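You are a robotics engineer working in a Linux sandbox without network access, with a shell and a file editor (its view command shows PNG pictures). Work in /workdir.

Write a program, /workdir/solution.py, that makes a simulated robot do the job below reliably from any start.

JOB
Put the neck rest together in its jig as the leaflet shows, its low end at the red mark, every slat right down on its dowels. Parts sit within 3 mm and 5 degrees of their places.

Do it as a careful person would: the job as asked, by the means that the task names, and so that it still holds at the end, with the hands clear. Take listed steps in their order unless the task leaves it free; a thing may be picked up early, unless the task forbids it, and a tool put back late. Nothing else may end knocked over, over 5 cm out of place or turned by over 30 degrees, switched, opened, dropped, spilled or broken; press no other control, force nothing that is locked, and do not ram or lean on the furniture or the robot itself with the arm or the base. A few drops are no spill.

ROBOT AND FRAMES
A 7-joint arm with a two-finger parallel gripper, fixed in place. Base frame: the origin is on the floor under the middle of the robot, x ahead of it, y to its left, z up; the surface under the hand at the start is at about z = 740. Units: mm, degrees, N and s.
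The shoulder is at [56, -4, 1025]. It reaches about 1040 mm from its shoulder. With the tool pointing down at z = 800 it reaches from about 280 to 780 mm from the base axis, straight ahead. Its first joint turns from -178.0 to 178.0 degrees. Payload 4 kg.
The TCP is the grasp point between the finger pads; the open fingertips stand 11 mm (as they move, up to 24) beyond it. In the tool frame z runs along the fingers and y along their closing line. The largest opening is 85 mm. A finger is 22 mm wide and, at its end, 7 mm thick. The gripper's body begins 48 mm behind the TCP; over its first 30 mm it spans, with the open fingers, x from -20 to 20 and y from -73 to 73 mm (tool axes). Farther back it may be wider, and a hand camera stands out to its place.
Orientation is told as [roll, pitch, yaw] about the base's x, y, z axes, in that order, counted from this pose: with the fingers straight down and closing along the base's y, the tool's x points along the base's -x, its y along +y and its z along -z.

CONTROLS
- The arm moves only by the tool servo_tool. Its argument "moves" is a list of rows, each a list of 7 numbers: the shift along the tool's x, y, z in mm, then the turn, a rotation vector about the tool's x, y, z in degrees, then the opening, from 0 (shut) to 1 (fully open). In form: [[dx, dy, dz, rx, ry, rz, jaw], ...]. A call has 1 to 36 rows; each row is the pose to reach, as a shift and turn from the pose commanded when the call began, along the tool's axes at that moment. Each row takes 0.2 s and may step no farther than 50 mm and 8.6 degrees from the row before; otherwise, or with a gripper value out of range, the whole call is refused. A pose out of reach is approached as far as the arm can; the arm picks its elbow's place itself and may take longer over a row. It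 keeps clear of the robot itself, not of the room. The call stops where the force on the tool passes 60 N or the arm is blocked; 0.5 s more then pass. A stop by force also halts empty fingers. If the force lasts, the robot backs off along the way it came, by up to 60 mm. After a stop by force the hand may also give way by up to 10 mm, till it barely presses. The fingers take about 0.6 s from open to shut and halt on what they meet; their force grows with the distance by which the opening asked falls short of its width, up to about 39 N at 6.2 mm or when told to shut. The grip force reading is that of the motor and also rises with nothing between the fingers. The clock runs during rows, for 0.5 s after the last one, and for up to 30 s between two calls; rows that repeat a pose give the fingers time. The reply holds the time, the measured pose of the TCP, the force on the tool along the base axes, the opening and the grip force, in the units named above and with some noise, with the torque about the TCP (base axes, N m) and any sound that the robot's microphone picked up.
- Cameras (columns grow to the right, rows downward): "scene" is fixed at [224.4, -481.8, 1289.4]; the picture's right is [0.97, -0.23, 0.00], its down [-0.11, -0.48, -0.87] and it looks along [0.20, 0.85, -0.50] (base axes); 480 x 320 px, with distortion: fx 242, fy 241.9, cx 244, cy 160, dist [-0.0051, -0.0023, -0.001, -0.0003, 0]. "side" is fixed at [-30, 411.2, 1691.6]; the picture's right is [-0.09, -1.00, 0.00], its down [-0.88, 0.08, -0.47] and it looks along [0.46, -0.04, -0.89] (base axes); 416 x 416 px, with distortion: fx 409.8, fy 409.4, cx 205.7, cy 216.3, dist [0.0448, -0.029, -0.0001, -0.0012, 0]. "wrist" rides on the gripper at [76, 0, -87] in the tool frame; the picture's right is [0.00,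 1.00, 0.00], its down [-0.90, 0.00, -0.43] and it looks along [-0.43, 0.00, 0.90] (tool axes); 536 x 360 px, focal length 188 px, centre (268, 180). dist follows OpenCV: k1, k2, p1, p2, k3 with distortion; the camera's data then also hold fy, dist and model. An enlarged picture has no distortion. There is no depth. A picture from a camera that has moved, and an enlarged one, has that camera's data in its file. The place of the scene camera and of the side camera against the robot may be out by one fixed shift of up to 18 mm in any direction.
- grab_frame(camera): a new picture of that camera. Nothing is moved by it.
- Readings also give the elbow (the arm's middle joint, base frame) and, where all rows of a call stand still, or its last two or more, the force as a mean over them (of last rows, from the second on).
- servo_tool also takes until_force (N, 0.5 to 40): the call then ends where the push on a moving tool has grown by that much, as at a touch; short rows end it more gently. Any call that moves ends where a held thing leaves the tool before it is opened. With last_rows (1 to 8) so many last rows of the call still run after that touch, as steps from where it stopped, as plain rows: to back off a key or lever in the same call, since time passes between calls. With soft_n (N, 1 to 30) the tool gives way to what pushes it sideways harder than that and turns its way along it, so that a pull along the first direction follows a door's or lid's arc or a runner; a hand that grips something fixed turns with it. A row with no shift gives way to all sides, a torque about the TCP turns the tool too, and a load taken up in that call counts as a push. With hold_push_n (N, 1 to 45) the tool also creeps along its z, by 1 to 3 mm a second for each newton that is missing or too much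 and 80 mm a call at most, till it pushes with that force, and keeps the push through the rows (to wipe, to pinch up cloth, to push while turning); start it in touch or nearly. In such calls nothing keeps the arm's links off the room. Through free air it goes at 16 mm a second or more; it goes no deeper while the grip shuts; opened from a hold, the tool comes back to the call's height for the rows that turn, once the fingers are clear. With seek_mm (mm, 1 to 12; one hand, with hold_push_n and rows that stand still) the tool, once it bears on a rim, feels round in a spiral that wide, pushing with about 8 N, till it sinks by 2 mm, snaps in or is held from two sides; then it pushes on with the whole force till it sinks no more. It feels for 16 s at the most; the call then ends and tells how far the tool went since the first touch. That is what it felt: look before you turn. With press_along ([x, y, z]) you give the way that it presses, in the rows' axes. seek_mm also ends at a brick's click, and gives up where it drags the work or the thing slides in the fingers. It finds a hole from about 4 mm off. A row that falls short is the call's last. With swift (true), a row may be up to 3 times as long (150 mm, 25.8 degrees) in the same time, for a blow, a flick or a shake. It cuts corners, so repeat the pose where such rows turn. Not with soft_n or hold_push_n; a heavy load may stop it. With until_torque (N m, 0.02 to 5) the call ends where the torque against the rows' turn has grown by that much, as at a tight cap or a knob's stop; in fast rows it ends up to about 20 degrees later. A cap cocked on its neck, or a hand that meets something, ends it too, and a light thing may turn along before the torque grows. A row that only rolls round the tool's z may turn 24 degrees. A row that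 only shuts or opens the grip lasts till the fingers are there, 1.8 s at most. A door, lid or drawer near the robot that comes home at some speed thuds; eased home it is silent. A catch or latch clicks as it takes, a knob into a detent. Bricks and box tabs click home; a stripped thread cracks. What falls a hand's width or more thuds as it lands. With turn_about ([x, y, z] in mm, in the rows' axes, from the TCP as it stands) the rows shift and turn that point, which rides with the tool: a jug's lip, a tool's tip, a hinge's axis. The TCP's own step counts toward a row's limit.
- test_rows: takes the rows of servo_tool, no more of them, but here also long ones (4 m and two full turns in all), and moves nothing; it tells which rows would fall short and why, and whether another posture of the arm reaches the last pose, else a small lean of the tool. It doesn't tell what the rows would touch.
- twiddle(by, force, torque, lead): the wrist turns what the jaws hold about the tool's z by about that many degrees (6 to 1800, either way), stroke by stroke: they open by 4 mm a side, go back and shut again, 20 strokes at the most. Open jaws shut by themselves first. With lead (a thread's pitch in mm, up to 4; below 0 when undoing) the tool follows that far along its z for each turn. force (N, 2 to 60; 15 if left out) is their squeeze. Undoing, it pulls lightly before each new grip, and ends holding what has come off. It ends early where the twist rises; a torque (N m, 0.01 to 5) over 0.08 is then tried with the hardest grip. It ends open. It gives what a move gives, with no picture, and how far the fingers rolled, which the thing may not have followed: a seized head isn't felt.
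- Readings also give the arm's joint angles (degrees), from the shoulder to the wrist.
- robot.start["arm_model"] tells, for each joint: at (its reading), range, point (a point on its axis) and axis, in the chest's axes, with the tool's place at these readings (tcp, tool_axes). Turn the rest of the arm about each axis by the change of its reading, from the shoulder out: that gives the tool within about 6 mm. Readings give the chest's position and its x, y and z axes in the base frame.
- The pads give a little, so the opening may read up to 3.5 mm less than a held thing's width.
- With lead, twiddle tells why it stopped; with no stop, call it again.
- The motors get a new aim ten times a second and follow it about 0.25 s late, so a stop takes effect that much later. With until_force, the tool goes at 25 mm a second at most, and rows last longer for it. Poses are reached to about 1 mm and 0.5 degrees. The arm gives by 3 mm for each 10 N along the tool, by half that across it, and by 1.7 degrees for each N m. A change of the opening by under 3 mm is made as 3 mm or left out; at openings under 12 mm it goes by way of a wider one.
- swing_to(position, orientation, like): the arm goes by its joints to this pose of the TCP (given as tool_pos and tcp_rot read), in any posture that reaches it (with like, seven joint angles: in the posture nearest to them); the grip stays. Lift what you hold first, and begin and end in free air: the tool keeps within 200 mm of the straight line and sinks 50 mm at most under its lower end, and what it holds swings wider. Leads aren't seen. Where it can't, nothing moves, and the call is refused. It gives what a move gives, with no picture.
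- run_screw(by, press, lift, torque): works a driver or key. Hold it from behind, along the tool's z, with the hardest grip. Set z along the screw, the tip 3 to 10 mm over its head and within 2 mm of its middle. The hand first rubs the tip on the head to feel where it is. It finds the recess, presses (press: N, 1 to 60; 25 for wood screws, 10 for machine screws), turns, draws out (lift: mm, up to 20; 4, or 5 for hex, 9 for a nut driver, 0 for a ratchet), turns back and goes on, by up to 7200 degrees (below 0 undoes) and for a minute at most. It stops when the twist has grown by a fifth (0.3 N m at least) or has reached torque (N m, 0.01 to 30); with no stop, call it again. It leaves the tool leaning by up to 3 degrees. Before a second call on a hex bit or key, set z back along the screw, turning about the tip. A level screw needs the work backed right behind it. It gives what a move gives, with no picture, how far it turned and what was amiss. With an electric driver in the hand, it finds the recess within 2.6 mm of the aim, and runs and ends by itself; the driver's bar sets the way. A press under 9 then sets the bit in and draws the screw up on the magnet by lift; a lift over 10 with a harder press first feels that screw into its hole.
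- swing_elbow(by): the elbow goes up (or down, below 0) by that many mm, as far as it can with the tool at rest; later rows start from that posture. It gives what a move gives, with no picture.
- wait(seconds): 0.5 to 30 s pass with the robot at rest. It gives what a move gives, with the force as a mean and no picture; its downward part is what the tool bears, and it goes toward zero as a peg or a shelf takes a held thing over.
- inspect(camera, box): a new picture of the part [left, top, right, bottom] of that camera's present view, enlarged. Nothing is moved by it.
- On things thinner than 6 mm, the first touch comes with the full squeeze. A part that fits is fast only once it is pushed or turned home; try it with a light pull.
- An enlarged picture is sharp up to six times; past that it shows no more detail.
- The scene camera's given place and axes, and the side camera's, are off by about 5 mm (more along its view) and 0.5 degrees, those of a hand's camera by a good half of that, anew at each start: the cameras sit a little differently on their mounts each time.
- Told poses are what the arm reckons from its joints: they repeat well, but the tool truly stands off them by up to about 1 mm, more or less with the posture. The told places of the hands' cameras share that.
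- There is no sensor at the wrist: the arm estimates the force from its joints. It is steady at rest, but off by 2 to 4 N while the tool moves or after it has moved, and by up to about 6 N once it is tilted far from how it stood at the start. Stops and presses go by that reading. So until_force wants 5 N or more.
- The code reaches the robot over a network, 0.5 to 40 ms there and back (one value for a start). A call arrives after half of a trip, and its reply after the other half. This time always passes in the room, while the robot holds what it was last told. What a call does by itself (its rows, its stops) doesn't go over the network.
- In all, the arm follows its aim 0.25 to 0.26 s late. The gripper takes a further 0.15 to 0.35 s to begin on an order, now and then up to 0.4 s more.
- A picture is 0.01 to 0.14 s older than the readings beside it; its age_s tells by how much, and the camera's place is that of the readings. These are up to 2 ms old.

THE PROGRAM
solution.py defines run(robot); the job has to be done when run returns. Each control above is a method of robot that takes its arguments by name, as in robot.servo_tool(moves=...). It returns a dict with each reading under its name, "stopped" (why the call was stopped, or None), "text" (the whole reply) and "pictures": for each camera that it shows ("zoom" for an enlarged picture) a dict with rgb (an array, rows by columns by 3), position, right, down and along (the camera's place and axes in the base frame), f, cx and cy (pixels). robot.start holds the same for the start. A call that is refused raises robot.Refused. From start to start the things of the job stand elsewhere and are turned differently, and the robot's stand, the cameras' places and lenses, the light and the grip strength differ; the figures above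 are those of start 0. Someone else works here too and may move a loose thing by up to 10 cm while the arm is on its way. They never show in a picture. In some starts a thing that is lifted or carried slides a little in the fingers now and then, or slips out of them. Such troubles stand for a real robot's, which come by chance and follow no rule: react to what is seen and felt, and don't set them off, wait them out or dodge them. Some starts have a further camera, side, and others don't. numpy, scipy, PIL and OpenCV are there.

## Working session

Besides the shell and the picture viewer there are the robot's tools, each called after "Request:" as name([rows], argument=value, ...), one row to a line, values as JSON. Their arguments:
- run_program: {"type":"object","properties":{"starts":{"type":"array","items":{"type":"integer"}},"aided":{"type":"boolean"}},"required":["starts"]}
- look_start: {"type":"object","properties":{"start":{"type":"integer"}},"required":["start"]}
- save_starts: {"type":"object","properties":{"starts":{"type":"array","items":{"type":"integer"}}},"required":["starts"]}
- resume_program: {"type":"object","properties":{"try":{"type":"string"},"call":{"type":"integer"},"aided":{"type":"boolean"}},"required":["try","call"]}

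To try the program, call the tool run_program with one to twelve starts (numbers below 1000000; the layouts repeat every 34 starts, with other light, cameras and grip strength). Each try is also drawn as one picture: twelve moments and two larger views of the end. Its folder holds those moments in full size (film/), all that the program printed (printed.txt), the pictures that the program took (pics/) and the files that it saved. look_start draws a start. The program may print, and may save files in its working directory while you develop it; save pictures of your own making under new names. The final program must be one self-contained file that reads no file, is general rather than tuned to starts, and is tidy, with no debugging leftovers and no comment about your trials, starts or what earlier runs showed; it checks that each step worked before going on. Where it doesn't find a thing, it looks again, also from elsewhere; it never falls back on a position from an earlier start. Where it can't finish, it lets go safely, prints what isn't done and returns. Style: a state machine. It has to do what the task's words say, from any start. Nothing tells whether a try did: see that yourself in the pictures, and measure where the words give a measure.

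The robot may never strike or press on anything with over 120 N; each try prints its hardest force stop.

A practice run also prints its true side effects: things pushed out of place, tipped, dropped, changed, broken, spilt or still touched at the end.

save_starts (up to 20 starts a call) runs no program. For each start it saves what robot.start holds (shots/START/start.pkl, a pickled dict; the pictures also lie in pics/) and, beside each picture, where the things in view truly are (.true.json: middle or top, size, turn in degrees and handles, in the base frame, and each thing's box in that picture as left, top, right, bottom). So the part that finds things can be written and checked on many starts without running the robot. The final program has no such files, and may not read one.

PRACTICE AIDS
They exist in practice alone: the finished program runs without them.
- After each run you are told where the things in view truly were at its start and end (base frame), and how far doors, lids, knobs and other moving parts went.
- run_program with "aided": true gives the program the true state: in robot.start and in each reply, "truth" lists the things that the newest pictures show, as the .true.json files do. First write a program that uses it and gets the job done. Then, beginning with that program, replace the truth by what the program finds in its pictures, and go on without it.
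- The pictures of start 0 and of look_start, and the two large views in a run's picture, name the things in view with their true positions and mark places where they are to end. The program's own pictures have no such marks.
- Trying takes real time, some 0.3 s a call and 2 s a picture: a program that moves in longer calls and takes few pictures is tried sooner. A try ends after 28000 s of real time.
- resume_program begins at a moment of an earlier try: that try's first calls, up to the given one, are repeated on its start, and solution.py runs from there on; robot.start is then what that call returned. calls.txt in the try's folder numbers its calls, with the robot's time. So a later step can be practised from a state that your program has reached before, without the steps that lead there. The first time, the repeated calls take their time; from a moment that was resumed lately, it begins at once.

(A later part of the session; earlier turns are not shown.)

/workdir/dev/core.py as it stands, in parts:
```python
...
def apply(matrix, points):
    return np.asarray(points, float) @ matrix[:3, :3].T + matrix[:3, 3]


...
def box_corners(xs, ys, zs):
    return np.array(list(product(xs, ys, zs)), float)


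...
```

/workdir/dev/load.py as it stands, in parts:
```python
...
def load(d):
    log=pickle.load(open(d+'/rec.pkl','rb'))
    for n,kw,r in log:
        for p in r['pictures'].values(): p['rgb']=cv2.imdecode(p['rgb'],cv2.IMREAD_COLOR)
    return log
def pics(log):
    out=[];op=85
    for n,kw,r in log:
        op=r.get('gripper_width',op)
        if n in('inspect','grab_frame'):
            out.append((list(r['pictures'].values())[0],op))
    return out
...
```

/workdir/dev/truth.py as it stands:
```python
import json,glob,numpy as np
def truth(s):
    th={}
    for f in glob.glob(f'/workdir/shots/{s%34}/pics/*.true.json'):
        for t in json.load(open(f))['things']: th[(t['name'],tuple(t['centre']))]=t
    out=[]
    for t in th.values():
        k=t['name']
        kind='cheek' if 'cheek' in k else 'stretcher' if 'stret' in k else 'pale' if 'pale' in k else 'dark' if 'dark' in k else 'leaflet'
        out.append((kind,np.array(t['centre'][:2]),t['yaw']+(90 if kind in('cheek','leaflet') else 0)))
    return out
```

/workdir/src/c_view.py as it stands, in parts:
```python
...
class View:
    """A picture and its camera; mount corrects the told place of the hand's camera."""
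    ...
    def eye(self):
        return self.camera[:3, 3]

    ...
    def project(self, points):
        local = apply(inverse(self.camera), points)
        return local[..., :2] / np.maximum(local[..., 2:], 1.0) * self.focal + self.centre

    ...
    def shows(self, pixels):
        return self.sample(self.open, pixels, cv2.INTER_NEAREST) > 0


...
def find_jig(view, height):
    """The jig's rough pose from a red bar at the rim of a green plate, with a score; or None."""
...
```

```bash
cd /workdir && cat src/f_job.py; cat dev/debug.py dev/footer.py dev/load.py dev/calls.py
```

```text
# ----------------------------------------------------------------------------- the job

STEPS = ([("stretcher", level_pose(x, 0, 0, 90)) for x in (SLOT_X, -SLOT_X)]
         + [("cheek", level_pose(0, y, 0, 0)) for y in (-NOTCH_Y, NOTCH_Y)]
         + [(colour, dowel @ level_pose(0, 0, 0, 90)) for colour, dowel in zip(SLAT_COLOURS, DOWELS)])
SEARCH = [[(40, 430), (40, 270)], [(40, -270), (40, -430)], [(140, 500), (140, 350)], [(140, -350), (140, -500)],
          [(-40, 560), (-40, 200)], [(-40, -200), (-40, -560)]]      # pairs of spots to look at, in the jig's frame
GRIP_DEPTHS = {STRETCHER: (20.0, 16.0), CHEEK: (34.0, 28.0, 22.0), SLAT: (13.0,)}
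HALF_TURN = level_pose(0, 0, 0, 180)
LEAN = 18.0
IN_HAND = (6, 0.3, 3, 0.3, 4, 0.4)


@dataclass
class Grasp:
    hand: np.ndarray      # the tool's pose in the part's frame
    opening: float
    cost: float
    direct: bool          # whether the part can go straight into the jig, held like this


def body_points(shape):
    xs = np.linspace(-shape.half_length, shape.half_length, 29)
    return np.array([(x, side * shape.thickness / 2, z) for x in xs for side in (-1, 1) for z in (0, shape.top(x))])


class Assembly:
    """The state machine: each state is a method that returns the next one."""

    def __init__(self, robot):
        self.arm = Arm(robot)
        self.jig = None
        self.loose, self.placed = [], []
        self.part = self.grasp = self.grip = None

    # -- what is known

    @property
    def bench(self):
        return self.jig[2, 3] - PLATE[2]

    @property
    def facing(self):
        return bearing(self.jig[:3, 0])

    @property
    def others(self):
        return [part for part in self.loose + self.placed if part is not self.part]

    @property
    def held(self):
        return self.arm.pose @ self.grip

    def clearance(self, points):
        """The least distance from these points to the jig and to the parts that aren't being handled."""
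        beyond = abs(apply(inverse(self.jig), points)) - (PLATE[0], PLATE[1], 0)
        beyond[..., 2] = points[..., 2] - self.jig[2, 3] - 10 * (beyond[..., :2].max(-1) < 0)
        gaps = [beyond.max(-1).min()]
        return min(gaps + [other.distance(points).min() for other in self.others])

    def seat(self):
        """Where the next part belongs, going by the parts that carry it."""
        kind, place = STEPS[len(self.placed)]
        if SHAPES[kind] is SLAT:
            right, left = (cheek.pose @ DOWELS[len(self.placed) - 4] for cheek in self.placed[2:4])
            along = unit(left[:3, 3] - right[:3, 3])
            across = unit(np.cross(left[:3, 2] + right[:3, 2], along))
            return pose((left[:3, 3] + right[:3, 3]) / 2, np.column_stack([along, across, np.cross(along, across)]))
        if kind == "cheek":
            far, near = (max((apply(s.pose, X * x) for x in (-NOTCH_Y, NOTCH_Y)),
                             key=lambda p: place[1, 3] * apply(inverse(self.jig), p)[1]) for s in self.placed[:2])
            return level_pose(*((far + near) / 2)[:2], self.jig[2, 3], bearing(far - near))
        return self.jig @ place

    def facing_seat(self, grip):
        """The seat, turned end for end if the part allows it and that suits the arm better."""
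        seat = self.seat()
        options = [seat] if self.part.shape is CHEEK else [seat, seat @ HALF_TURN]
        return min(options, key=lambda s: abs(self.arm.twist(s @ inverse(grip))) + 999 * (not self.arm.reaches(s @ inverse(grip))))

    def plan_grasp(self, part):
        """The best way to take a part that the arm's reach and the neighbours allow; or None."""
        self.part, shape, best = part, part.shape, None
        for yaw, lean, shift, depth in product((0, 180), (LEAN, 10, 25, 32, 40, 48), (0, -12, 12, -35, 35, -60, 60, -85, 85),
                                               GRIP_DEPTHS[shape]):
            cost = (abs(lean - LEAN) / 5 + abs(shift) / 8 + (GRIP_DEPTHS[shape][0] - depth) / 6)
            direct = lean < 35 and abs(shift) < 20 and (yaw == 0 or shape is not CHEEK)
            cost += 15 * (not direct)
            if best and cost > best.cost:
                continue
            x, axes = shape.grip_x + shift, hand_axes(yaw, lean)
            tip = shape.top(x) - depth + (0 if shape is CHEEK else 11 * np.sin(np.radians(lean)))
            hand = pose((x, 0, max(tip, 8 if shape is CHEEK else 0)) - axes[:, 2] * fingertip_depth(shape.thickness), axes)
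            tool = part.pose @ hand
            if not (self.arm.reaches(tool) and self.arm.reaches(shifted(tool, 50 * Z))):
                continue
            for margin in (5.0, 4.0, 3.0, 2.0):
                opening = shape.thickness + 2 * margin
                points = apply(tool, hand_points(opening))
                room = min(self.clearance(points + rise * Z) for rise in (0, 20))
                if room > margin - 0.5:
                    break
            cost += 5 - margin + 4 * max(1.5 - room, 0) + abs(self.arm.twist(tool)) / 60
            if room > -3 and (best is None or cost < best.cost):
                best = Grasp(hand, opening, cost, direct)
        return best

    # -- motions

    def travel(self, goal):
        """Go to a pose by the lowest way that is clear: up, along the row of parts, and down."""
        start, points = self.arm.pose, hand_points(self.arm.opening)
        if self.grip is not None:
            points = np.vstack([points, apply(self.grip, body_points(self.part.shape))])
        for lift in range(0, 260, 10):
            height = max(min(start[2, 3], goal[2, 3]) + lift, 0)
            stops = [shifted(p, Z * max(height - p[2, 3], 0)) for p in (start, goal)]
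            ahead = apply(inverse(self.jig), start[:3, 3])[0]
            if self.grip is not None and ahead > 30 and norm(goal[:2, 3] - start[:2, 3]) > 100:
                stops.insert(1, shifted(stops[0], -self.jig[:3, 0] * ahead))
            swept = np.array([apply(row, points) for row in [stops[0]] + self.arm.path(stops, 25.0)])
            if self.clearance(swept) > 12 and swept[..., 2].min() > self.bench + 15:
                break
        stops = [start, *stops, goal]
        self.arm.follow(self.arm.path([b for a, b in zip([None] + stops, stops) if a is None or abs(a - b).max() > 0.02],
                                      40.0 if self.grip is None else 30.0))

    def view_from(self, target, yaw, lean, distance, points):
        self.travel(self.arm.viewpoint(target, yaw, lean, distance))
        return self.arm.look(points)

    # -- states

    def locate_jig(self):
        arm = self.arm
        arm.unwind()
        level = 752.0
        found = [find_jig(View(picture, opening=MAX_OPENING if name == "wrist" else None), level)
                 for name, picture in arm.robot.start["pictures"].items()]
        jig = max(filter(None, found), key=lambda f: f[1])[0]
        arm.move(arm.viewpoint(jig[:3, 3], bearing(jig[:3, 0]), 15, 330))
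        views = [arm.look()]
        jig = find_jig(views[0], level)[0]
        for yaw, lean, distance in ((0, 35, 270), (-85, 20, 300), (-70, -5, 290), (0, -10, 290), (70, -5, 290),
                                    (85, 20, 300), (0, 10, 230)):
            arm.move(arm.viewpoint(jig[:3, 3], bearing(jig[:3, 0]) + yaw, lean, distance))
            views.append(arm.look(apply(jig, JIG_CORNERS)))
        self.jig, arm.mount = calibrate(views, jig)
        debug("jig", self.jig[:3, 3], self.facing, offset(np.eye(4), arm.mount), agreement(JIG, self.jig, views))
        return self.survey

    def survey(self):
        self.part, self.loose = None, []
        wanted = [kind for kind, _ in STEPS[len(self.placed):]]
        for spots in SEARCH:
            views = [self.view_from(apply(self.jig, (x, y, 0)), self.facing, 15, 500,
                                    apply(self.jig, box_corners((x - 220, x + 230), (y - 240, y + 240), (0, 60))))
                     for x, y in spots]
            for part in find_parts(views, wanted, self.bench, self.others):
                self.loose.append(part)
                wanted.remove(part.kind)
            if not wanted:
                break
        debug("survey", [(p.kind, apply(inverse(self.jig), p.pose[:3, 3]).round().tolist()) for p in self.loose], wanted)
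        return self.choose

    def choose(self):
        if len(self.placed) == len(STEPS):
            return None
        kind = STEPS[len(self.placed)][0]
        plans = [(part, self.plan_grasp(part)) for part in self.loose if part.kind == kind]
        plans = [plan for plan in plans if plan[1]]
        if not plans:
            raise Trouble(f"no {kind} part can be taken")
        self.part, self.grasp = min(plans, key=lambda plan: plan[1].cost)
        debug("== step", len(self.placed), kind, self.part.pose[:3, 3], self.grasp.hand[:3, 3], self.grasp.opening, self.grasp.cost, self.grasp.direct)
        return self.approach

    def approach(self):
        arm, part, grasp = self.arm, self.part, self.grasp
        arm.jaw = grasp.opening
        tool = part.pose @ grasp.hand
        above = shifted(tool, 130 * Z)
        while not arm.reaches(above):
            above = shifted(above, -10 * unit((above[:3, 3] - arm.shoulder) * (1, 1, 0)))
        self.part = None
        self.travel(above)
        self.part = part
        for rise, slides in ((GRIP_DEPTHS[part.shape][0] + (25 if part.shape is CHEEK else 10), (0, -8, 8, -16, 16)), (None, (0,))):
            view = arm.look(part.corners)
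            old = part.pose
            part.pose, quality = refit(part.shape, part.pose, [view], ON_A_LEVEL, slides, self.others)
            debug("approach", offset(old, part.pose), quality)
            if quality < 0.15:
                raise Trouble("the part is no longer where it was seen")
            if rise:
                arm.move(shifted(part.pose @ grasp.hand, rise * Z))
        return self.take

    def take(self):
        arm, part = self.arm, self.part
        tool = part.pose @ self.grasp.hand
        arm.settle(shifted(tool, Z * (arm.pose[2, 3] - tool[2, 3])))
        if arm.feel(tool, 9, 4.0):
            debug("touch", offset(tool, arm.pose), arm.reading["text"])
            raise Trouble("a finger came down on something")
        debug("down", offset(tool, arm.pose), arm.opening)
        arm.set_jaw(0)
        debug("shut", arm.opening, arm.reading["grasp_force"], arm.force, offset(tool, arm.pose))
        if abs(arm.opening + 1.5 - part.shape.thickness) > 3.5:
            raise Trouble("the fingers did not shut on the part")
        view = arm.look(part.corners)
        old = part.pose
        part.pose, quality = refit(part.shape, part.pose, [view], (3, 3, 0, 0, 0, 2), (0,), self.others)
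        self.grip = inverse(view.tool) @ part.pose
        self.loose.remove(part)
        self.reference = fit(part.shape, part.pose, [view], IN_HAND, (1.5, 1.0, 0.8))
        debug("taken", offset(old, part.pose), quality, "vs plan", offset(inverse(self.grasp.hand), self.grip), "free", offset(part.pose, self.reference))
        self.reference = inverse(self.reference) @ part.pose
        return self.carry

    def check_grip(self):
        view = self.arm.look(apply(self.held, self.part.shape.corners))
        place, quality = refit(self.part.shape, view.tool @ self.grip @ inverse(self.reference), [view], IN_HAND, (0,))
        grip = inverse(view.tool) @ place @ self.reference
        face = body_points(self.part.shape)
        before, after = (view.project(apply(view.tool @ g, face)) for g in (self.grip, grip))
        moved = norm(after - before)[view.shows(before)].max() * 110 / view.focal
        debug("in hand", offset(self.grip, grip), quality, self.arm.opening, "moved", moved)
        if moved > 1.0:
            self.grip = grip
        return view

    def carry(self):
        seat = self.facing_seat(self.grip)
        self.target = seat
        rise = {STRETCHER: 26, CHEEK: 42, SLAT: 32}[self.part.shape]
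        self.travel(seat @ pose(Z * rise) @ inverse(self.grip))
        self.check_grip()
        return self.insert

    def insert(self):
        arm, shape, seat = self.arm, self.part.shape, self.target
        entry, stop = {STRETCHER: (13, -2), CHEEK: (31, -2), SLAT: (18, 7.5)}[shape]
        arm.settle(seat @ pose(Z * entry) @ inverse(self.grip))
        debug("entry", offset(seat, self.held))
        touched = arm.feel(seat @ pose(Z * stop) @ inverse(self.grip), 10, 2.5)
        debug("insert", touched, offset(seat, self.held), arm.force, arm.reading["joint angles"])
        self.check_grip()
        if offset(seat, self.held)[2] > max(stop, 0) + 2.0:
            touched = arm.feel(seat @ pose(Z * stop) @ inverse(self.grip), 22, 2.5)
            debug("insert2", touched, offset(seat, self.held), arm.force)
        if offset(seat, self.held)[2] > max(stop, 0) + 2.0:
            raise Trouble("it does not go in")
        return self.release

    def release(self):
        arm, part, seat = self.arm, self.part, self.target
        arm.set_jaw(part.shape.thickness + (3 if part.shape is SLAT else 8))
        self.grip = None
        debug("released", arm.opening, arm.force)
        arm.move(shifted(arm.pose, seat[:3, 2] * (22 if part.shape is SLAT else 60)), speed=15)
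        part.pose = seat
        if part.shape is SLAT:
            view = arm.look(part.corners)
            debug("before press", offset(seat, fit(SLAT, seat @ pose(3 * Z), [view], (2, 2, 6, 2, 3, 1), (5, 3, 2, 1.2), self.others)))
            arm.set_jaw(0)
            tips = box_corners((-11, 11), (0,), (fingertip_depth(0),))
            gap = apply(inverse(seat) @ arm.pose, tips)[:, 2].min() - 15
            touched = arm.feel(shifted(arm.pose, -seat[:3, 2] * (gap + 8)), 15, 2.5)
            debug("pressed", touched, apply(inverse(seat) @ arm.pose, tips)[:, 2].min() - 15, arm.force)
            arm.move(shifted(arm.pose, seat[:3, 2] * 30), speed=20)
        return self.verify

    def verify(self):
        arm, part = self.arm, self.part
        arm.jaw = 40
        self.placed.append(part)
        self.part = None
        view = self.view_from(apply(part.pose, Z * part.shape.top(0)), bearing(arm.pose[:3, 0]), 15, 300, part.corners)
        self.part = part
        free = fit(part.shape, part.pose, [view], (3, 3, 3, 1, 2, 2), (4, 2.5, 1.5, 1.0), self.others)
        place, quality = refit(part.shape, part.pose, [view], (3, 3, 0, 0, 0, 2), (0,), self.others)
        debug("verify", offset(part.pose, place), quality, "free", offset(part.pose, free))
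        part.pose = place
        if arm.contorted:
            debug("contorted", arm.reading["joint angles"])
            arm.move(pose(self.jig[:3, 3] + 340 * Z, hand_axes(bearing(arm.pose[:3, 0]), 0)))
            arm.straighten()
            debug("straightened", arm.reading["joint angles"], arm.reading["stopped"])
        return self.choose

    def run(self):
        state = self.locate_jig
        while state:
            try:
                state = state()
            except Trouble as trouble:
                print("Trouble:", state.__name__, trouble, self.arm.reading["text"].replace("\n", " | "))
                self.arm.look()
                self.arm.robot.grab_frame(camera="scene")
                return


def run(robot):
    Assembly(robot).run()

def debug(*a):
    np.set_printoptions(precision=2, suppress=True, linewidth=200, legacy='1.25')
    print(f'[{len(_REC[0].log) if _REC else 0}]', *[round(float(x), 2) if isinstance(x, (float, np.floating)) else np.array(x) if isinstance(x, tuple) else x for x in a], file=_LOG, flush=True)
_REC = []
import sys as _sys
_LOG = open('debug.txt', 'w') if __name__ != 'core' else _sys.stdout


# ---- development recorder (not part of the program)
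import pickle as _pickle, time as _time, traceback as _tb
class _Rec:
    def __init__(s, robot):
        s._r = robot; s.start = robot.start; s.Refused = robot.Refused; s.log = [('start', {}, robot.start)]
    def __getattr__(s, name):
        f = getattr(s._r, name)
        def call(**kw):
            r = f(**kw); s.log.append((name, kw, r)); return r
        return call
_run = run
def run(robot):
    rec = _Rec(robot); _REC.append(rec)
    try:
        _run(rec)
    finally:
        import cv2 as _cv
        out = []
        for n, kw, r in rec.log:
            r = dict(r); r['pictures'] = {k: {**p, 'rgb': _cv.imencode('.png', p['rgb'])[1]} for k, p in r.get('pictures', {}).items()}
            out.append((n, kw, r))
        _pickle.dump(out, open('rec.pkl', 'wb'))
import sys,pickle,glob,re,numpy as np,cv2
sys.path.insert(0,'/workdir/dev')
from core import *
from truth import truth
np.set_printoptions(precision=2,suppress=True,linewidth=200)
def load(d):
    log=pickle.load(open(d+'/rec.pkl','rb'))
    for n,kw,r in log:
        for p in r['pictures'].values(): p['rgb']=cv2.imdecode(p['rgb'],cv2.IMREAD_COLOR)
    return log
def pics(log):
    out=[];op=85
    for n,kw,r in log:
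        op=r.get('gripper_width',op)
        if n in('inspect','grab_frame'):
            out.append((list(r['pictures'].values())[0],op))
    return out
def calib(d):
    t=open(d+'/printed.txt').read()
    m=re.search(r'jig \[(.*?)\] (\S+) \[(.*?)\]',t)
    return level_pose(*map(float,m[1].split()),float(m[2])),nudge(np.array(list(map(float,m[3].split()))))
def true_parts(s):
    return [Part(k,level_pose(*xy,740,yaw)) for k,xy,yaw in truth(s) if k!='leaflet']
def draw(view,items,scale=2,colour=(0,255,0)):
    img=np.clip(np.exp(view.colour)-20,0,255).astype(np.uint8)[...,::-1]
    img=cv2.resize(img,None,fx=scale,fy=scale,interpolation=cv2.INTER_CUBIC)
    for it in items:
        shape,place=it[:2]; c=it[2] if len(it)>2 else colour
        e=Edges(view,shape,place,1)
        for p in e.pixels: cv2.circle(img,tuple(np.round(((p+.5)*scale-.5)*16).astype(int).tolist()),12,c,-1,cv2.LINE_AA,4)
    return img
import sys,pickle,numpy as np
np.set_printoptions(precision=2,suppress=True,linewidth=220)
log=pickle.load(open(sys.argv[1]+'/rec.pkl','rb'))
for i in range(int(sys.argv[2]),min(int(sys.argv[3]),len(log))):
    n,kw,r=log[i]
    if 'tool_pos' in r:
        print(i+1,n,r['time'],len(kw.get('moves',[])),np.array(kw.get('moves',[[0]])[-1]),{k:v for k,v in kw.items() if k!='moves'},r['tool_pos'],r['tcp_rot'],r['contact_force'],r['gripper_width'],r['grasp_force'],r['stopped'],*([r['joint angles']] if len(sys.argv)>4 else []))
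    else: print(i+1,n,{k:v for k,v in kw.items() if k!='moves'},r['text'][:150] if n=='test_rows' else '')
```

View /workdir/start0/pics/000_side.png

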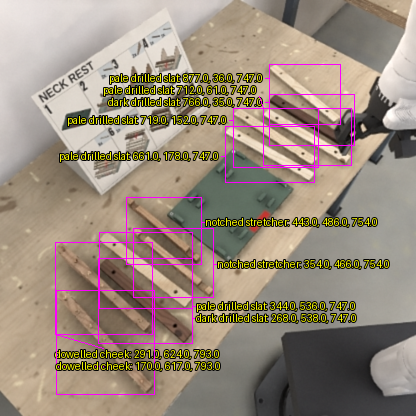

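```bash
cd /workdir && ls runs runs/015* shots | head -120; cat dev/cal2.py dev/truth.py dev/show.py; cat runs/015_start4/debug.txt | head -120
```

```text
runs:
003_start0
004_start5
005_start5
006_start5
007_start0
008_start1
008_start6
008_start9
009_start1
010_start34
010_start35
010_start40
010_start43
010_start45
010_start47
010_start48
010_start64
011_start5
012_start5
013_start34
014_start5
015_start10
015_start2
015_start3
015_start4
015_start5
015_start7

runs/015_start10:
calls.txt
debug.txt
film
film.png
pics
printed.txt
rec.pkl
solution.py

runs/015_start2:
calls.txt
debug.txt
film
film.png
pics
printed.txt
rec.pkl
solution.py

runs/015_start3:
calls.txt
debug.txt
film
film.png
pics
printed.txt
rec.pkl
solution.py

runs/015_start4:
calls.txt
debug.txt
film
film.png
pics
printed.txt
rec.pkl
solution.py

runs/015_start5:
calls.txt
debug.txt
film
film.png
pics
printed.txt
rec.pkl
solution.py

runs/015_start7:
calls.txt
debug.txt
film
film.png
pics
printed.txt
rec.pkl
solution.py

shots:
0
1
10
11
12
13
14
15
16
17
18
19
2
20
21
22
23
24
25
26
27
28
29
3
30
31
32
33
4
5
from load import *
from scipy.optimize import least_squares
SC=np.array([(96*a,131*b,0.4) for a in(-1,1) for b in(-1,1)])
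def screws(v,jig,reach):
    out=[]
    for k,p in enumerate(SC):
        g=np.arange(-reach-6,reach+6.01,0.25); G=p+np.stack([*np.meshgrid(g,g),np.zeros((len(g),)*2)],-1)
        px=v.project(apply(jig,G))
        if not v.shows(px).mean()>0.9: continue
        im=v.sample(v.levels,px,cv2.INTER_CUBIC)[...,2]
        r=np.hypot(*np.mgrid[-28:29,-28:29])*0.25
        ker=((r>2.2)&(r<3.9)).astype(np.float32); ker/=ker.sum(); k2=((r>4.5)&(r<6.2)).astype(np.float32); ker-=k2/k2.sum()
        R=cv2.filter2D(im,-1,ker)[24:-24,24:-24]; i,j=np.unravel_index(R.argmax(),R.shape)
        if R.max()>15: out.append((k,px[i+24,j+24],R.max()))
    return out
for d in sorted(glob.glob('runs/010*')+glob.glob('runs/015*')):
    s=int(d.split('start')[1]); P=pics(load(d))[:8]
    vs=[View(p,np.eye(4),o) for p,o in P]
    j0=find_jig(vs[0],752.)[0]
    j1=fit(JIG,j0,vs[:1],(20,20,0,0,0,8),(20,14,10,6,4))
    jig,m=calibrate(vs,j1)
    print(s,'coarse',j0[:2,3],round(bearing(j0[:3,0]),1),round(bearing(j1[:3,0]),1),'edges',jig[:3,3],round(bearing(jig[:3,0]),2),offset(np.eye(4),m),np.array(agreement(JIG,jig,vs)))
    obs=[(v,k,px) for v in vs for k,px,_ in screws(v,jig,4)]
    def res(x):
        for v in vs: v.mount=nudge(x[:6])
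        J=jig@nudge(np.r_[x[6:9],0,0,x[9]])
        return np.concatenate([(v.project(apply(J,SC[k]))-px)*norm(v.eye-J[:3,3])/v.focal for v,k,px in obs])
    r=least_squares(res,np.r_[offset(np.eye(4),m),0,0,0,0],loss='soft_l1',f_scale=0.5)
    J=jig@nudge(np.r_[r.x[6:9],0,0,r.x[9]])
    print('      screws',len(obs),J[:3,3],round(bearing(J[:3,0]),2),r.x[:6],'rms',r.fun.std().round(2),'sd',np.sqrt(np.diag(np.linalg.inv(r.jac.T@r.jac)))*0.3)
import json,glob,numpy as np
def truth(s):
    th={}
    for f in glob.glob(f'/workdir/shots/{s%34}/pics/*.true.json'):
        for t in json.load(open(f))['things']: th[(t['name'],tuple(t['centre']))]=t
    out=[]
    for t in th.values():
        k=t['name']
        kind='cheek' if 'cheek' in k else 'stretcher' if 'stret' in k else 'pale' if 'pale' in k else 'dark' if 'dark' in k else 'leaflet'
        out.append((kind,np.array(t['centre'][:2]),t['yaw']+(90 if kind in('cheek','leaflet') else 0)))
    return out
from load import *
d=sys.argv[1]; log=load(d); out=[]
t=open(d+'/printed.txt').read()
m=re.search(r'jig \[(.*?)\] (\S+) \[(.*?)\]',t); mount=nudge(np.array(list(map(float,m[3].split()))))
s=int(d.split('start')[1]); parts=true_parts(s)
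for i in map(int,sys.argv[2:]):
    n,kw,r=log[i-1]; op=[l[2]['gripper_width'] for l in log[:i] if 'gripper_width' in l[2]][-1]
    v=View(list(r['pictures'].values())[0],mount,op)
    img=draw(v,[(p.shape,p.pose) for p in parts if p.kind=='stretcher'],1.5)
    m=cv2.resize(v.open,img.shape[1::-1])==0; img[m]=img[m]//2+np.uint8([60,0,0]); out.append(img)
out+=[out[0]*0]*(len(out)%2)
cv2.imwrite('view/a.png',np.vstack([np.hstack(out[i:i+2]) for i in range(0,len(out),2)]))
[19] jig [441.7  371.72 752.46] 44.89 [ 3.71  2.61 -0.42 -0.32  0.04  0.15] [0.67 0.66]
[27] survey [('pale', [103.0, 289.0, -12.0]), ('dark', [-5.0, 340.0, -12.0]), ('stretcher', [27.0, 238.0, -12.0]), ('stretcher', [13.0, 184.0, -12.0]), ('cheek', [26.0, 393.0, -12.0]), ('cheek', [58.0, 468.0, -12.0]), ('pale', [9.0, -255.0, -12.0]), ('pale', [39.0, -462.0, -12.0]), ('pale', [-49.0, -305.0, -12.0]), ('dark', [32.0, -356.0, -12.0]), ('pale', [68.0, -199.0, -12.0])] []
[27] == step 0 stretcher [292.63 559.67 740.46] [-7.45  0.   34.33] 26.0 0.31 True
[29] approach [ 0.01  0.18 -0.   -0.    0.    0.08] 0.43
[31] approach [-0.09  0.06 -0.    0.    0.   -0.04] 0.42
[32] down [-0.01  0.17  0.3   0.06 -0.1   0.12] 26.2
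[33] shut 16.1 31.8 [ 0.65  0.72 -0.78] [-0.76  0.06  0.59 -0.02  0.2  -0.26]
[34] taken [-0.04  0.6  -0.   -0.    0.    0.04] 0.37 vs plan [ 0.04  0.25  0.86  0.03  0.24 -0.16] free [0.7  0.01 0.25 0.   0.96 0.02]
[36] in hand [-0.34 -0.01  0.76  0.01  0.11  0.02] 0.5 16.1 moved 0.39
[37] entry [ 0.47  0.18 12.71 -0.06 -0.06 -0.08]
[38] insert False [ 0.13  0.51 -0.1   0.03  0.04 -0.15] [-0.5  0.9  3.2] [72.2, 61.1, 39.9, 68.7, -18.5, 60.1, -85.0]
[39] in hand [-0.63 -0.    1.4   0.01  0.37  0.05] 0.56 16.1 moved 0.64
[40] released 24.1 [-0.76  1.86  1.82]
[43] verify [-0.06 -0.17 -0.   -0.    0.    0.29] 0.44 free [ 0.61 -0.2   0.36 -0.05  1.3   0.28]
[43] == step 1 stretcher [321.14 511.64 740.46] [-7.45  0.   34.33] 26.0 0.37 True
[45] approach [ 0.05  0.07 -0.   -0.    0.   -0.15] 0.31
[47] approach [-0.42 -0.34  0.   -0.   -0.    0.42] 0.32
[48] down [-0.07 -0.38 -0.56 -0.2   0.1   0.32] 25.9
[49] shut 16.1 32.3 [-0.18 -0.25 -0.6 ] [ 0.03 -0.32 -0.63 -0.   -0.4   0.32]
[50] taken [-0.03  0.76 -0.    0.    0.   -0.35] 0.3 vs plan [ 0.13  0.2  -0.57 -0.18 -0.28 -0.02] free [ 1.2   0.04 -0.77 -0.01  0.88  0.08]
[52] in hand [-0.62 -0.08  1.41  0.05  0.28  0.01] 0.49 16.1 moved 0.68
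[53] entry [-0.51 -0.22 12.88  0.2   0.12  0.12]
[54] insert False [ 0.67  0.43 -0.19  0.01 -0.08  0.06] [-0.3  0.1  3.8] [84.5, 49.8, 45.4, 102.1, -22.9, 42.4, -78.2]
[55] in hand [-1.9  -0.07  1.28  0.04 -1.1  -0.12] 0.54 16.1 moved 2.6
[56] released 24.1 [-0.57  1.11 -1.12]
[59] verify [-0.19  0.14 -0.   -0.    0.   -0.09] 0.41 free [ 0.52  0.03 -0.38 -0.22  0.81 -0.07]
[59] == step 2 cheek [183.07 668.11 740.46] [17.6   0.   58.82] 30.0 0.5 True
[61] approach [-0.03  0.21 -0.    0.    0.   -0.07] 0.32
[63] approach [ 0.11 -0.11 -0.   -0.    0.    0.1 ] 0.29
[64] down [ 0.48  0.38  0.66 -0.04 -0.    0.13] 30.1
[65] shut 19.9 32.0 [-0.64  0.87  0.14] [ 0.48  0.38  0.66 -0.04 -0.    0.13]
[66] taken [-0.38  0.06  0.    0.   -0.   -0.02] 0.4 vs plan [-0.73  0.09  0.67 -0.08  0.06  0.13] free [-0.16  0.    0.34  0.    0.06 -0.01]
[68] in hand [-0.05 -0.    0.05  0.    0.02 -0.02] 0.38 19.9 moved 0.08
[71] entry [-0.28 -0.07 31.52  0.11 -0.14  0.16]
[72] insert False [ 0.29 -0.27  0.29 -0.27  0.06  0.24] [-1.3 -0.8  5.2] [33.0, 39.7, 2.0, 101.1, -13.8, 22.2, 25.3]
[73] in hand [-0.2  -0.    0.13  0.01  0.11 -0.08] 0.4 19.9 moved 0.31
[74] released 28.0 [0.24 0.07 0.05]
[77] verify [ 0.35  0.35  0.    0.    0.   -0.01] 0.33 free [0.23 0.68 0.19 0.26 0.08 0.07]
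[77] == step 3 cheek [152.89 744.37 740.46] [17.6   0.   58.82] 30.0 0.54 True
[79] approach [-0.46  0.48 -0.   -0.    0.    0.02] 0.32
[81] approach [ 0.36  0.07 -0.   -0.    0.    0.05] 0.28
[83] down [ 0.47 -0.08  0.98  0.15 -0.1   0.14] 30.1
[84] shut 19.9 31.6 [-0.27  0.34  1.45] [ 0.54 -0.14  1.    0.15  0.    0.14]
[85] taken [ 0.09  0.36  0.   -0.   -0.    0.07] 0.44 vs plan [-0.89 -0.02  0.78 -0.22  0.07  0.19] free [-0.09  0.01  0.43 -0.01 -0.   -0.02]
[87] in hand [-0.12  0.    0.18  0.    0.03 -0.07] 0.45 19.9 moved 0.21
[89] entry [ 0.04  0.19 30.8  -0.13 -0.23 -0.02]
[90] insert False [ 0.86 -0.06 -0.27 -0.13 -0.13  0.08] [0.6 1.5 1.6] [56.6, 39.5, 0.4, 101.7, 9.2, 21.1, -19.7]
[91] in hand [-0.34 -0.01  0.39  0.05  0.31 -0.07] 0.49 19.9 moved 0.44
[92] released 28.0 [0.3  1.48 1.48]
[95] verify [ 0.62  0.1   0.    0.    0.   -0.14] 0.31 free [ 0.19 -0.07  0.54 -0.15  0.3  -0.2 ]
[95] == step 4 pale [630.25 279.13 740.46] [-7.26  0.   27.75] 39.0 0.3 True
[97] approach [-0.52  0.19  0.    0.   -0.    0.03] 0.54
[99] approach [ 0.91  0.3   0.    0.   -0.    0.08] 0.38
[102] down [-0.01  0.1  -0.1  -0.14  0.1  -0.48] 39.9
[103] shut 29.0 31.2 [-0.41  0.43  0.24] [-0.05  0.03 -0.22 -0.14  0.1  -0.48]
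[104] taken [-0.14  0.42  0.    0.   -0.    0.06] 0.41 vs plan [-0.25  0.33 -0.02  0.24  0.22 -0.33] free [-0.2  -0.01  0.6   0.    0.15 -0.  ]
[106] in hand [-0.31  0.11  0.62 -0.02  0.39  0.01] 0.36 29.0 moved 0.5
[108] entry [-0.12  0.42 18.17  0.04  0.21  0.19]
[109] insert False [ 0.43 -0.47  7.95 -0.16 -0.19  0.16] [ 0.4  1.1 -0.8] [92.3, 41.7, 50.0, 113.9, -20.4, 36.3, -79.7]
[110] in hand [-0.3   0.1   0.87 -0.02  0.44  0.03] 0.39 29.0 moved 0.43
[111] released 31.8 [ 0.25  0.84 -0.53]
[113] before press [-0.51 -0.38  3.61  0.9   1.88 -0.14]
[115] pressed True -0.5 [-0.2  2.1  1.4]
[118] verify [ 0.39 -0.71  0.    0.   -0.    0.  ] 0.36 free [ 0.6  -0.58  1.3   0.7   1.67 -0.06]
[118] == step 5 dark [715.27 142.34 740.46] [-7.26  0.   27.75] 35.0 2.52 True
[120] approach [-0.92  0.2  -0.   -0.    0.    0.09] 0.62
[122] approach [ 0.55 -0.15 -0.   -0.    0.   -0.03] 0.39
[123] down [-0.35 -0.01  0.32  0.05  0.1   0.16] 34.6
[124] shut 28.7 31.6 [-1.35  0.56 -0.27] [-0.18 -0.01  0.27 -0.42 -0.1   0.07]
[125] taken [ 0.14  0.73 -0.   -0.    0.    0.  ] 0.4 vs plan [ 0.23  0.33  0.59  0.33 -0.06  0.19] free [ 0.54  0.02 -0.55 -0.01  0.37  0.  ]
[127] in hand [-0.47 -0.09 -0.04  0.02  0.81 -0.11] 0.35 28.7 moved 1.86
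[128] entry [-0.41  0.54 18.38  0.11  0.02 -0.23]
[129] insert False [ 0.73 -0.38  7.15 -0.18 -0.01  0.08] [-0.3  1.1  0.6] [87.8, 40.0, 43.0, 112.3, -12.0, 30.3, -90.4]
[130] in hand [ 0.18 -0.15 -1.62  0.03  1.1   0.15] 0.28 28.7 moved 2.72
[131] released 31.8 [-0.34  1.21  0.71]
[133] before press [ 0.43 -1.4  -2.38  0.28 -0.68  0.34]
[135] pressed True -0.02 [-0.5  0.8  0.9]
[138] verify [-0.78 -1.32  0.    0.   -0.    0.1 ] 0.31 free [ 0.72 -1.47 -1.25  0.35  0.58 -0.02]
[138] == step 6 pale [795.46  71.71 740.46] [-7.26  0.   27.75] 39.0 0.42 True
[140] approach [ 0.09  0.16  0.    0.   -0.    0.01] 0.51
[142] approach [ 0.62  0.22  0.    0.   -0.   -0.08] 0.37
[143] down [ 0.7  -0.28 -0.18 -0.35  0.3  -0.15] 39.9
[144] shut 28.7 32.0 [ 0.17 -0.94 -0.35] [ 0.82 -0.23 -0.25 -0.35  0.3  -0.15]
[145] taken [-0.16  0.58  0.    0.   -0.    0.02] 0.4 vs plan [-1.06  0.35 -0.51  0.31  0.37  0.03] free [-0.32 -0.01  0.65  0.    0.   -0.01]
[147] in hand [-0.49 -0.05  1.32  0.01  0.7   0.02] 0.4 28.7 moved 0.69
[148] entry [ 0.03 -0.02 18.19 -0.17  0.07 -0.03]
[149] insert False [ 0.19 -0.14  7.07  0.19 -0.26 -0.33] [-0.1 -0.7  0.1] [94.0, 44.5, 54.6, 111.9, -31.2, 28.0, -74.8]
[150] in hand [-0.41 -0.04  1.42  0.01  0.75  0.02] 0.42 28.7 moved 0.62
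[151] released 31.8 [-0.93 -0.33  0.71]
[153] before press [-0.66 -0.52  4.71  0.16  2.09 -0.27]
[155] pressed True -0.25 [ 0.2 -0.3  1.4]
[158] verify [-0.05 -0.53 -0.    0.   -0.   -0.31] 0.35 free [ 0.47 -0.39 -0.26  0.82  0.95 -0.53]
[158] == step 7 pale [311.15 649.34 740.46] [-7.26  0.   27.75] 37.0 1.43 True
[160] approach [ 0.13  0.58 -0.    0.    0.    0.02] 0.54
[162] approach [ 0.37 -0.25  0.    0.   -0.    0.02] 0.36
[163] down [-0.04  0.15  0.52  0.09  0.1   0.03] 36.8
[164] shut 28.7 32.1 [-1.18  0.04 -0.26] [-0.02  0.09  0.22 -0.01  0.1   0.03]
[165] taken [ 0.17  0.73  0.    0.   -0.   -0.06] 0.4 vs plan [-0.23  0.3  -0.16 -0.1   0.18 -0.04] free [-0.23 -0.02  0.82  0.    0.3   0.  ]
[168] in hand [-0.43 -0.03  1.05  0.01  0.42 -0.  ] 0.38 28.7 moved 0.44
[169] entry [ 0.01  0.01 17.96  0.2   0.42 -0.02]
[170] insert False [ 0.23  0.41  6.81 -0.05 -0.04  0.1 ] [ 0.2  0.2 -0.8] [94.2, 45.1, 55.8, 111.1, -38.0, 23.6, -70.0]
[171] in hand [-0.42 -0.    1.55  0.    0.81 -0.05] 0.42 28.7 moved 0.66
[172] released 31.8 [-0.06  0.43 -0.82]
[174] before press [-0.71 -0.2   4.68  0.03  1.84 -0.35]
[176] pressed True -0.33 [-0.8 -0.5  0.1]
[179] verify [-0.1  -0.58  0.   -0.    0.   -0.34] 0.41 free [ 0.44 -0.65  0.07 -0.34  0.87 -0.64]
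[179] == step 8 pale [628.11 197.87 740.46] [-7.26  0.   27.75] 37.0 1.46 True
[181] approach [-0.44  0.22  0.   -0.    0.   -0.05] 0.57
[183] approach [ 0.6   0.11  0.    0.   -0.    0.02] 0.37
[186] down [-0.16 -0.47  0.27  0.29  0.1   0.03] 36.8
[187] shut 28.7 32.0 [ 0.31 -0.08  0.16] [-0.17 -0.54  0.06  0.29  0.1   0.03]
[188] taken [-0.09  1.14  0.    0.   -0.   -0.13] 0.4 vs plan [-0.19  0.22  0.28 -0.28  0.22 -0.18] free [-0.16 -0.    0.4   0.    0.08 -0.01]
[190] in hand [-0.34 -0.06  0.83  0.01  0.43  0.04] 0.37 28.7 moved 0.45
[191] entry [ 0.15  0.33 17.81  0.26 -0.06 -0.28]
[192] insert False [ 0.11  0.35  7.85  0.18  0.15 -0.07] [-0.1  0.3 -0.4] [89.9, 44.8, 52.4, 103.7, -29.2, 26.9, -77.9]
[193] in hand [-0.45 -0.06 -0.49  0.02  0.86  0.08] 0.4 28.7 moved 2.2
[194] released 31.8 [-0.09  0.26 -0.02]
[196] before press [-0.64 -0.32  4.08  0.1   1.8  -0.19]
[198] pressed True -0.07 [-1.4  1.2  0.2]
[201] verify [-0.44 -0.28 -0.   -0.    0.   -0.28] 0.35 free [ 0.36 -0.65 -0.41 -0.62  0.82 -0.57]
```

```bash
cd /workdir && ls view | head -80; ls shots/3/pics; python3 - <<'P'
import json
d=json.load(open('/workdir/shots/3/pics/000_scene.true.json'))
print(d.keys())
for t in d['things']: print(t)
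P
cat runs/015_start7/printed.txt; cat runs/015_start7/calls.txt | tail -5
```

```text
a.png
b.png
c.png
m.png
000_scene.json
000_scene.png
000_scene.true.json
000_side.json
000_side.png
000_side.true.json
000_wrist.json
000_wrist.png
000_wrist.true.json
dict_keys(['time_s', 'things'])
{'name': 'notched stretcher', 'centre': [355.0, 459.0, 754.0], 'size': [250.0, 16.0, 28.0], 'yaw': 41.0, 'tilt': 0, 'foot_top_z': [740.0, 768.0], 'box': [225, 137, 263, 160]}
{'name': 'notched stretcher', 'centre': [289.0, 469.0, 754.0], 'size': [250.0, 16.0, 28.0], 'yaw': -136.0, 'tilt': 0, 'foot_top_z': [740.0, 768.0], 'box': [212, 135, 251, 158]}
{'name': 'dowelled cheek', 'centre': [179.0, 590.0, 793.0], 'size': [20.0, 271.0, 106.0], 'yaw': -46.0, 'tilt': 0, 'foot_top_z': [740.0, 846.0], 'box': [195, 112, 235, 145]}
{'name': 'dowelled cheek', 'centre': [192.0, 734.0, 793.0], 'size': [20.0, 271.0, 106.0], 'yaw': -51.0, 'tilt': 0, 'foot_top_z': [740.0, 846.0], 'box': [201, 102, 240, 131]}
{'name': 'pale drilled slat', 'centre': [615.0, 207.0, 747.0], 'size': [280.0, 29.0, 15.0], 'yaw': -133.0, 'tilt': 0, 'foot_top_z': [740.0, 755.0], 'box': [279, 167, 321, 205]}
{'name': 'dark drilled slat', 'centre': [758.0, 67.0, 747.0], 'size': [280.0, 29.0, 15.0], 'yaw': -130.0, 'tilt': 0, 'foot_top_z': [740.0, 755.0], 'box': [323, 189, 361, 238]}
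{'name': 'pale drilled slat', 'centre': [640.0, 157.0, 747.0], 'size': [280.0, 29.0, 15.0], 'yaw': 45.0, 'tilt': 0, 'foot_top_z': [740.0, 755.0], 'box': [285, 175, 331, 214]}
{'name': 'pale drilled slat', 'centre': [748.0, 185.0, 747.0], 'size': [280.0, 29.0, 15.0], 'yaw': 41.0, 'tilt': 0, 'foot_top_z': [740.0, 755.0], 'box': [310, 172, 355, 208]}
{'name': 'pale drilled slat', 'centre': [260.0, 528.0, 747.0], 'size': [280.0, 29.0, 15.0], 'yaw': 47.0, 'tilt': 0, 'foot_top_z': [740.0, 755.0], 'box': [206, 130, 248, 154]}
{'name': 'dark drilled slat', 'centre': [233.0, 574.0, 747.0], 'size': [280.0, 29.0, 15.0], 'yaw': 45.0, 'tilt': 0, 'foot_top_z': [740.0, 755.0], 'box': [203, 126, 245, 148]}
{'name': 'pale drilled slat', 'centre': [835.0, 25.0, 747.0], 'size': [280.0, 29.0, 15.0], 'yaw': 46.0, 'tilt': 0, 'foot_top_z': [740.0, 755.0], 'box': [346, 198, 387, 249]}
Trouble: carry a move fell short (stopped in row 18: the held thing left the tool; the commanded pose is now the measured one) time: 107.2 | tool_pos: [536.4, 12.2, 814.4] | tcp_rot: [0.3, 18.3, -100.3] | contact_force: [0.1, 0.2, 0.9] | moment: [-0.37, -0.1, 0.09] | gripper_width: 0.0 | grasp_force: 23.3 | joint angles: [-38.6, 49.2, -46.3, 100.3, 23.1, 41.1, 67.0] | elbow: [302.0, -203.2, 1303.0] | joints allow a turn about the tool's z of: [310.0, -140.0] | chest position: [-0.1, 0.1, 1024.9] | chest axes: [[1.0, 0.0, 0.0], [0.0, 1.0, 0.0], [0.0, 0.0, 1.0]] | stopped in row 18: the held thing left the tool; the commanded pose is now the measured one
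50 103.1 s servo_tool
51 103.1 s inspect
52 107.2 s servo_tool
53 107.2 s grab_frame
54 107.2 s grab_frame
```

```bash
cd /workdir && python3 - <<'P'
import json,glob,cv2,numpy as np
out=[]
for s in range(34):
    best=None
    for cam in ('side','wrist','scene'):
        try: d=json.load(open(f'shots/{s}/pics/000_{cam}.true.json'))
        except: continue
        for t in d['things']:
            if 'leaf' in t['name']:
                b=t['box']; a=(b[2]-b[0])*(b[3]-b[1])
                if best is None or a>best[0]: best=(a,cam,b)
    if best is None: print(s,'none'); continue
    im=cv2.imread(f'shots/{s}/pics/000_{best[1]}.png'); b=best[2]
    c=im[max(b[1],0):b[3],max(b[0],0):b[2]]
    c=cv2.resize(c,(300,260),interpolation=cv2.INTER_CUBIC); cv2.putText(c,str(s),(5,20),0,0.7,(0,0,255),2); out.append((best[0],c))
out=[c for a,c in sorted(out,key=lambda x:-x[0])[:20]]
cv2.imwrite('view/a.png',np.vstack([np.hstack(out[i:i+5]) for i in range(0,20,5)]))
P
```

```text
0 none
1 none
2 none
3 none
4 none
6 none
7 none
8 none
9 none
10 none
11 none
12 none
13 none
15 none
17 none
19 none
21 none
22 none
23 none
26 none
27 none
28 none
29 none
30 none
31 none
32 none
33 noneTraceback (most recent call last):
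  File "<stdin>", line 17, in <module>
    return _nx.concatenate(arrs, 1, dtype=dtype, casting=casting)
           ~~~~~~~~~~~~~~~^^^^^^^^^^^^^^^^^^^^^^^^^^^^^^^^^^^^^^^
ValueError: need at least one array to concatenate
```

View /workdir/view/a.png

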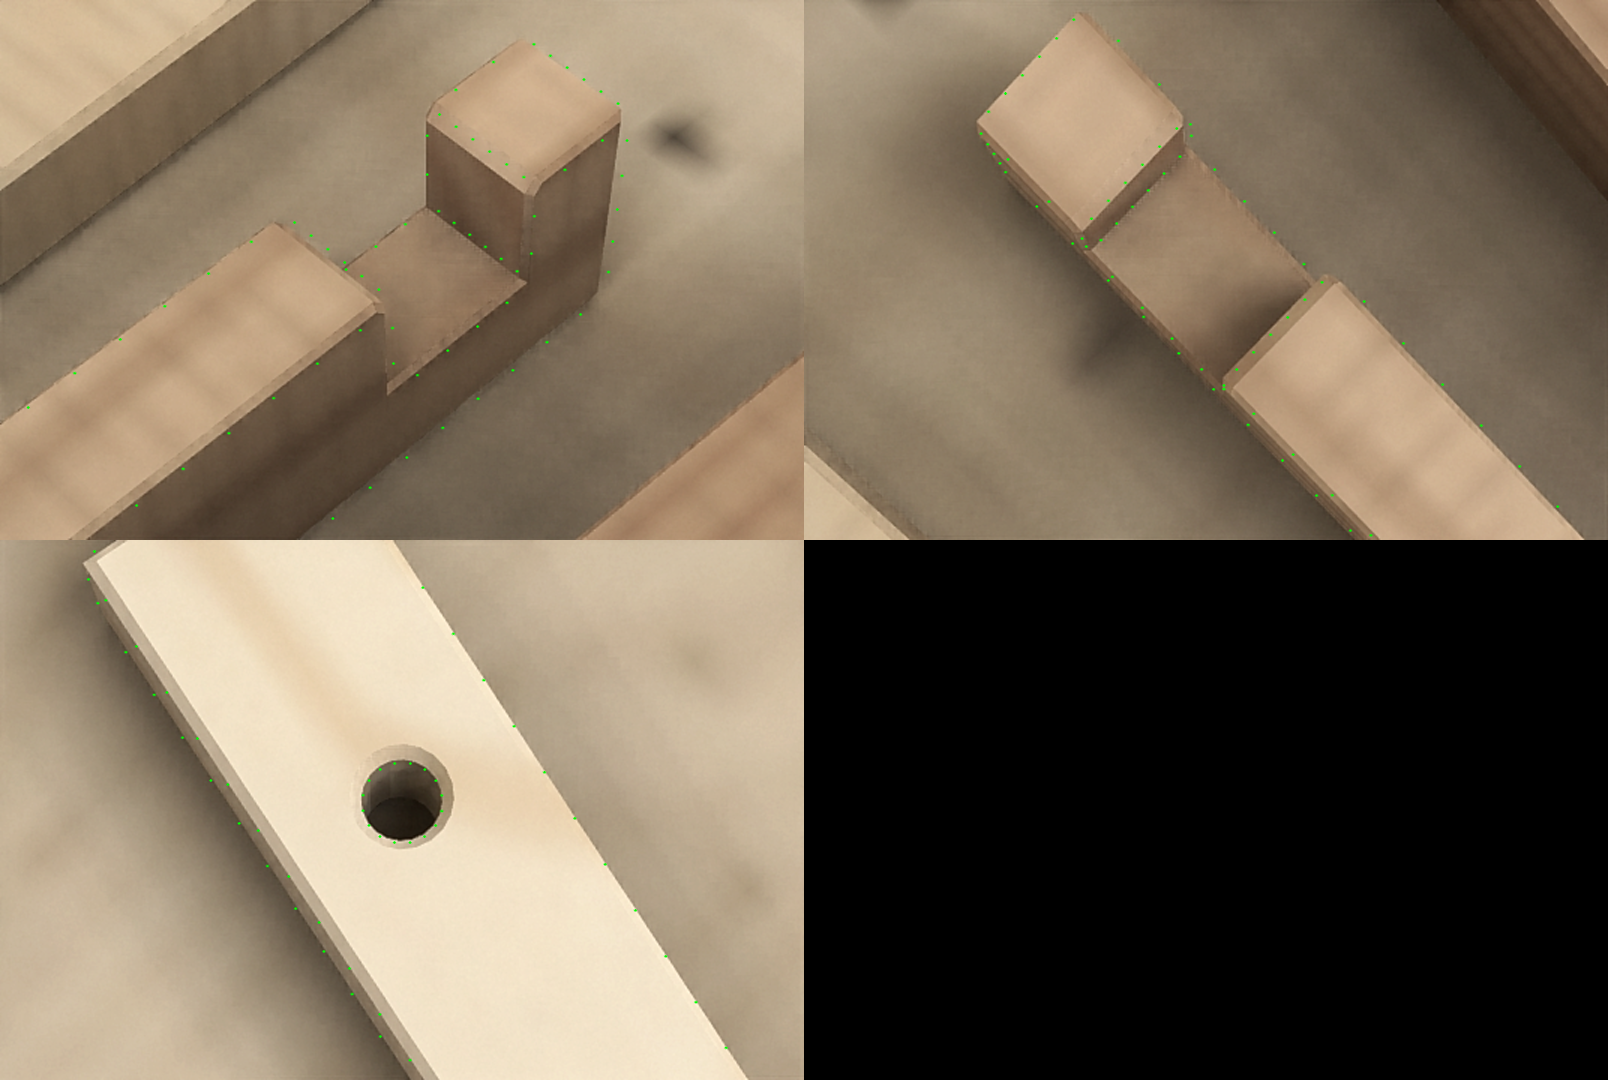

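```bash
cd /workdir && cat > dev/leaf.py <<'P'
from load import *
out=[]
for d in sorted(glob.glob('runs/010*')+glob.glob('runs/015*')):
    s=int(d.split('start')[1]); P=pics(load(d))
    vs=[View(p,np.eye(4),o) for p,o in P[:12]]
    j0=find_jig(vs[0],752.)[0]
    best=None
    for v in vs:
        px=v.project(apply(j0,box_corners((250,330),(-190,190),(0,230))))
        inside=v.shows(px).mean()
        a=np.ptp(px,axis=0).prod()*inside**3
        if best is None or a>best[0]: best=(a,v,px)
    a,v,px=best
    x0,y0=np.maximum(px.min(0)-25,0).astype(int); x1,y1=(px.max(0)+25).astype(int)
    c=(v.levels-20).astype(np.uint8)[y0:y1,x0:x1,::-1]
    c=cv2.resize(c,(400,300),interpolation=cv2.INTER_CUBIC); cv2.putText(c,str(s),(5,20),0,0.7,(0,0,255),2); out.append(c)
out+=[out[0]*0]*(-len(out)%4)
cv2.imwrite('view/a.png',np.vstack([np.hstack(out[i:i+4]) for i in range(0,len(out),4)]))
P
python3 dev/leaf.py; ls shots/*/pics/000_side.png | wc -l
```

```text
34
```

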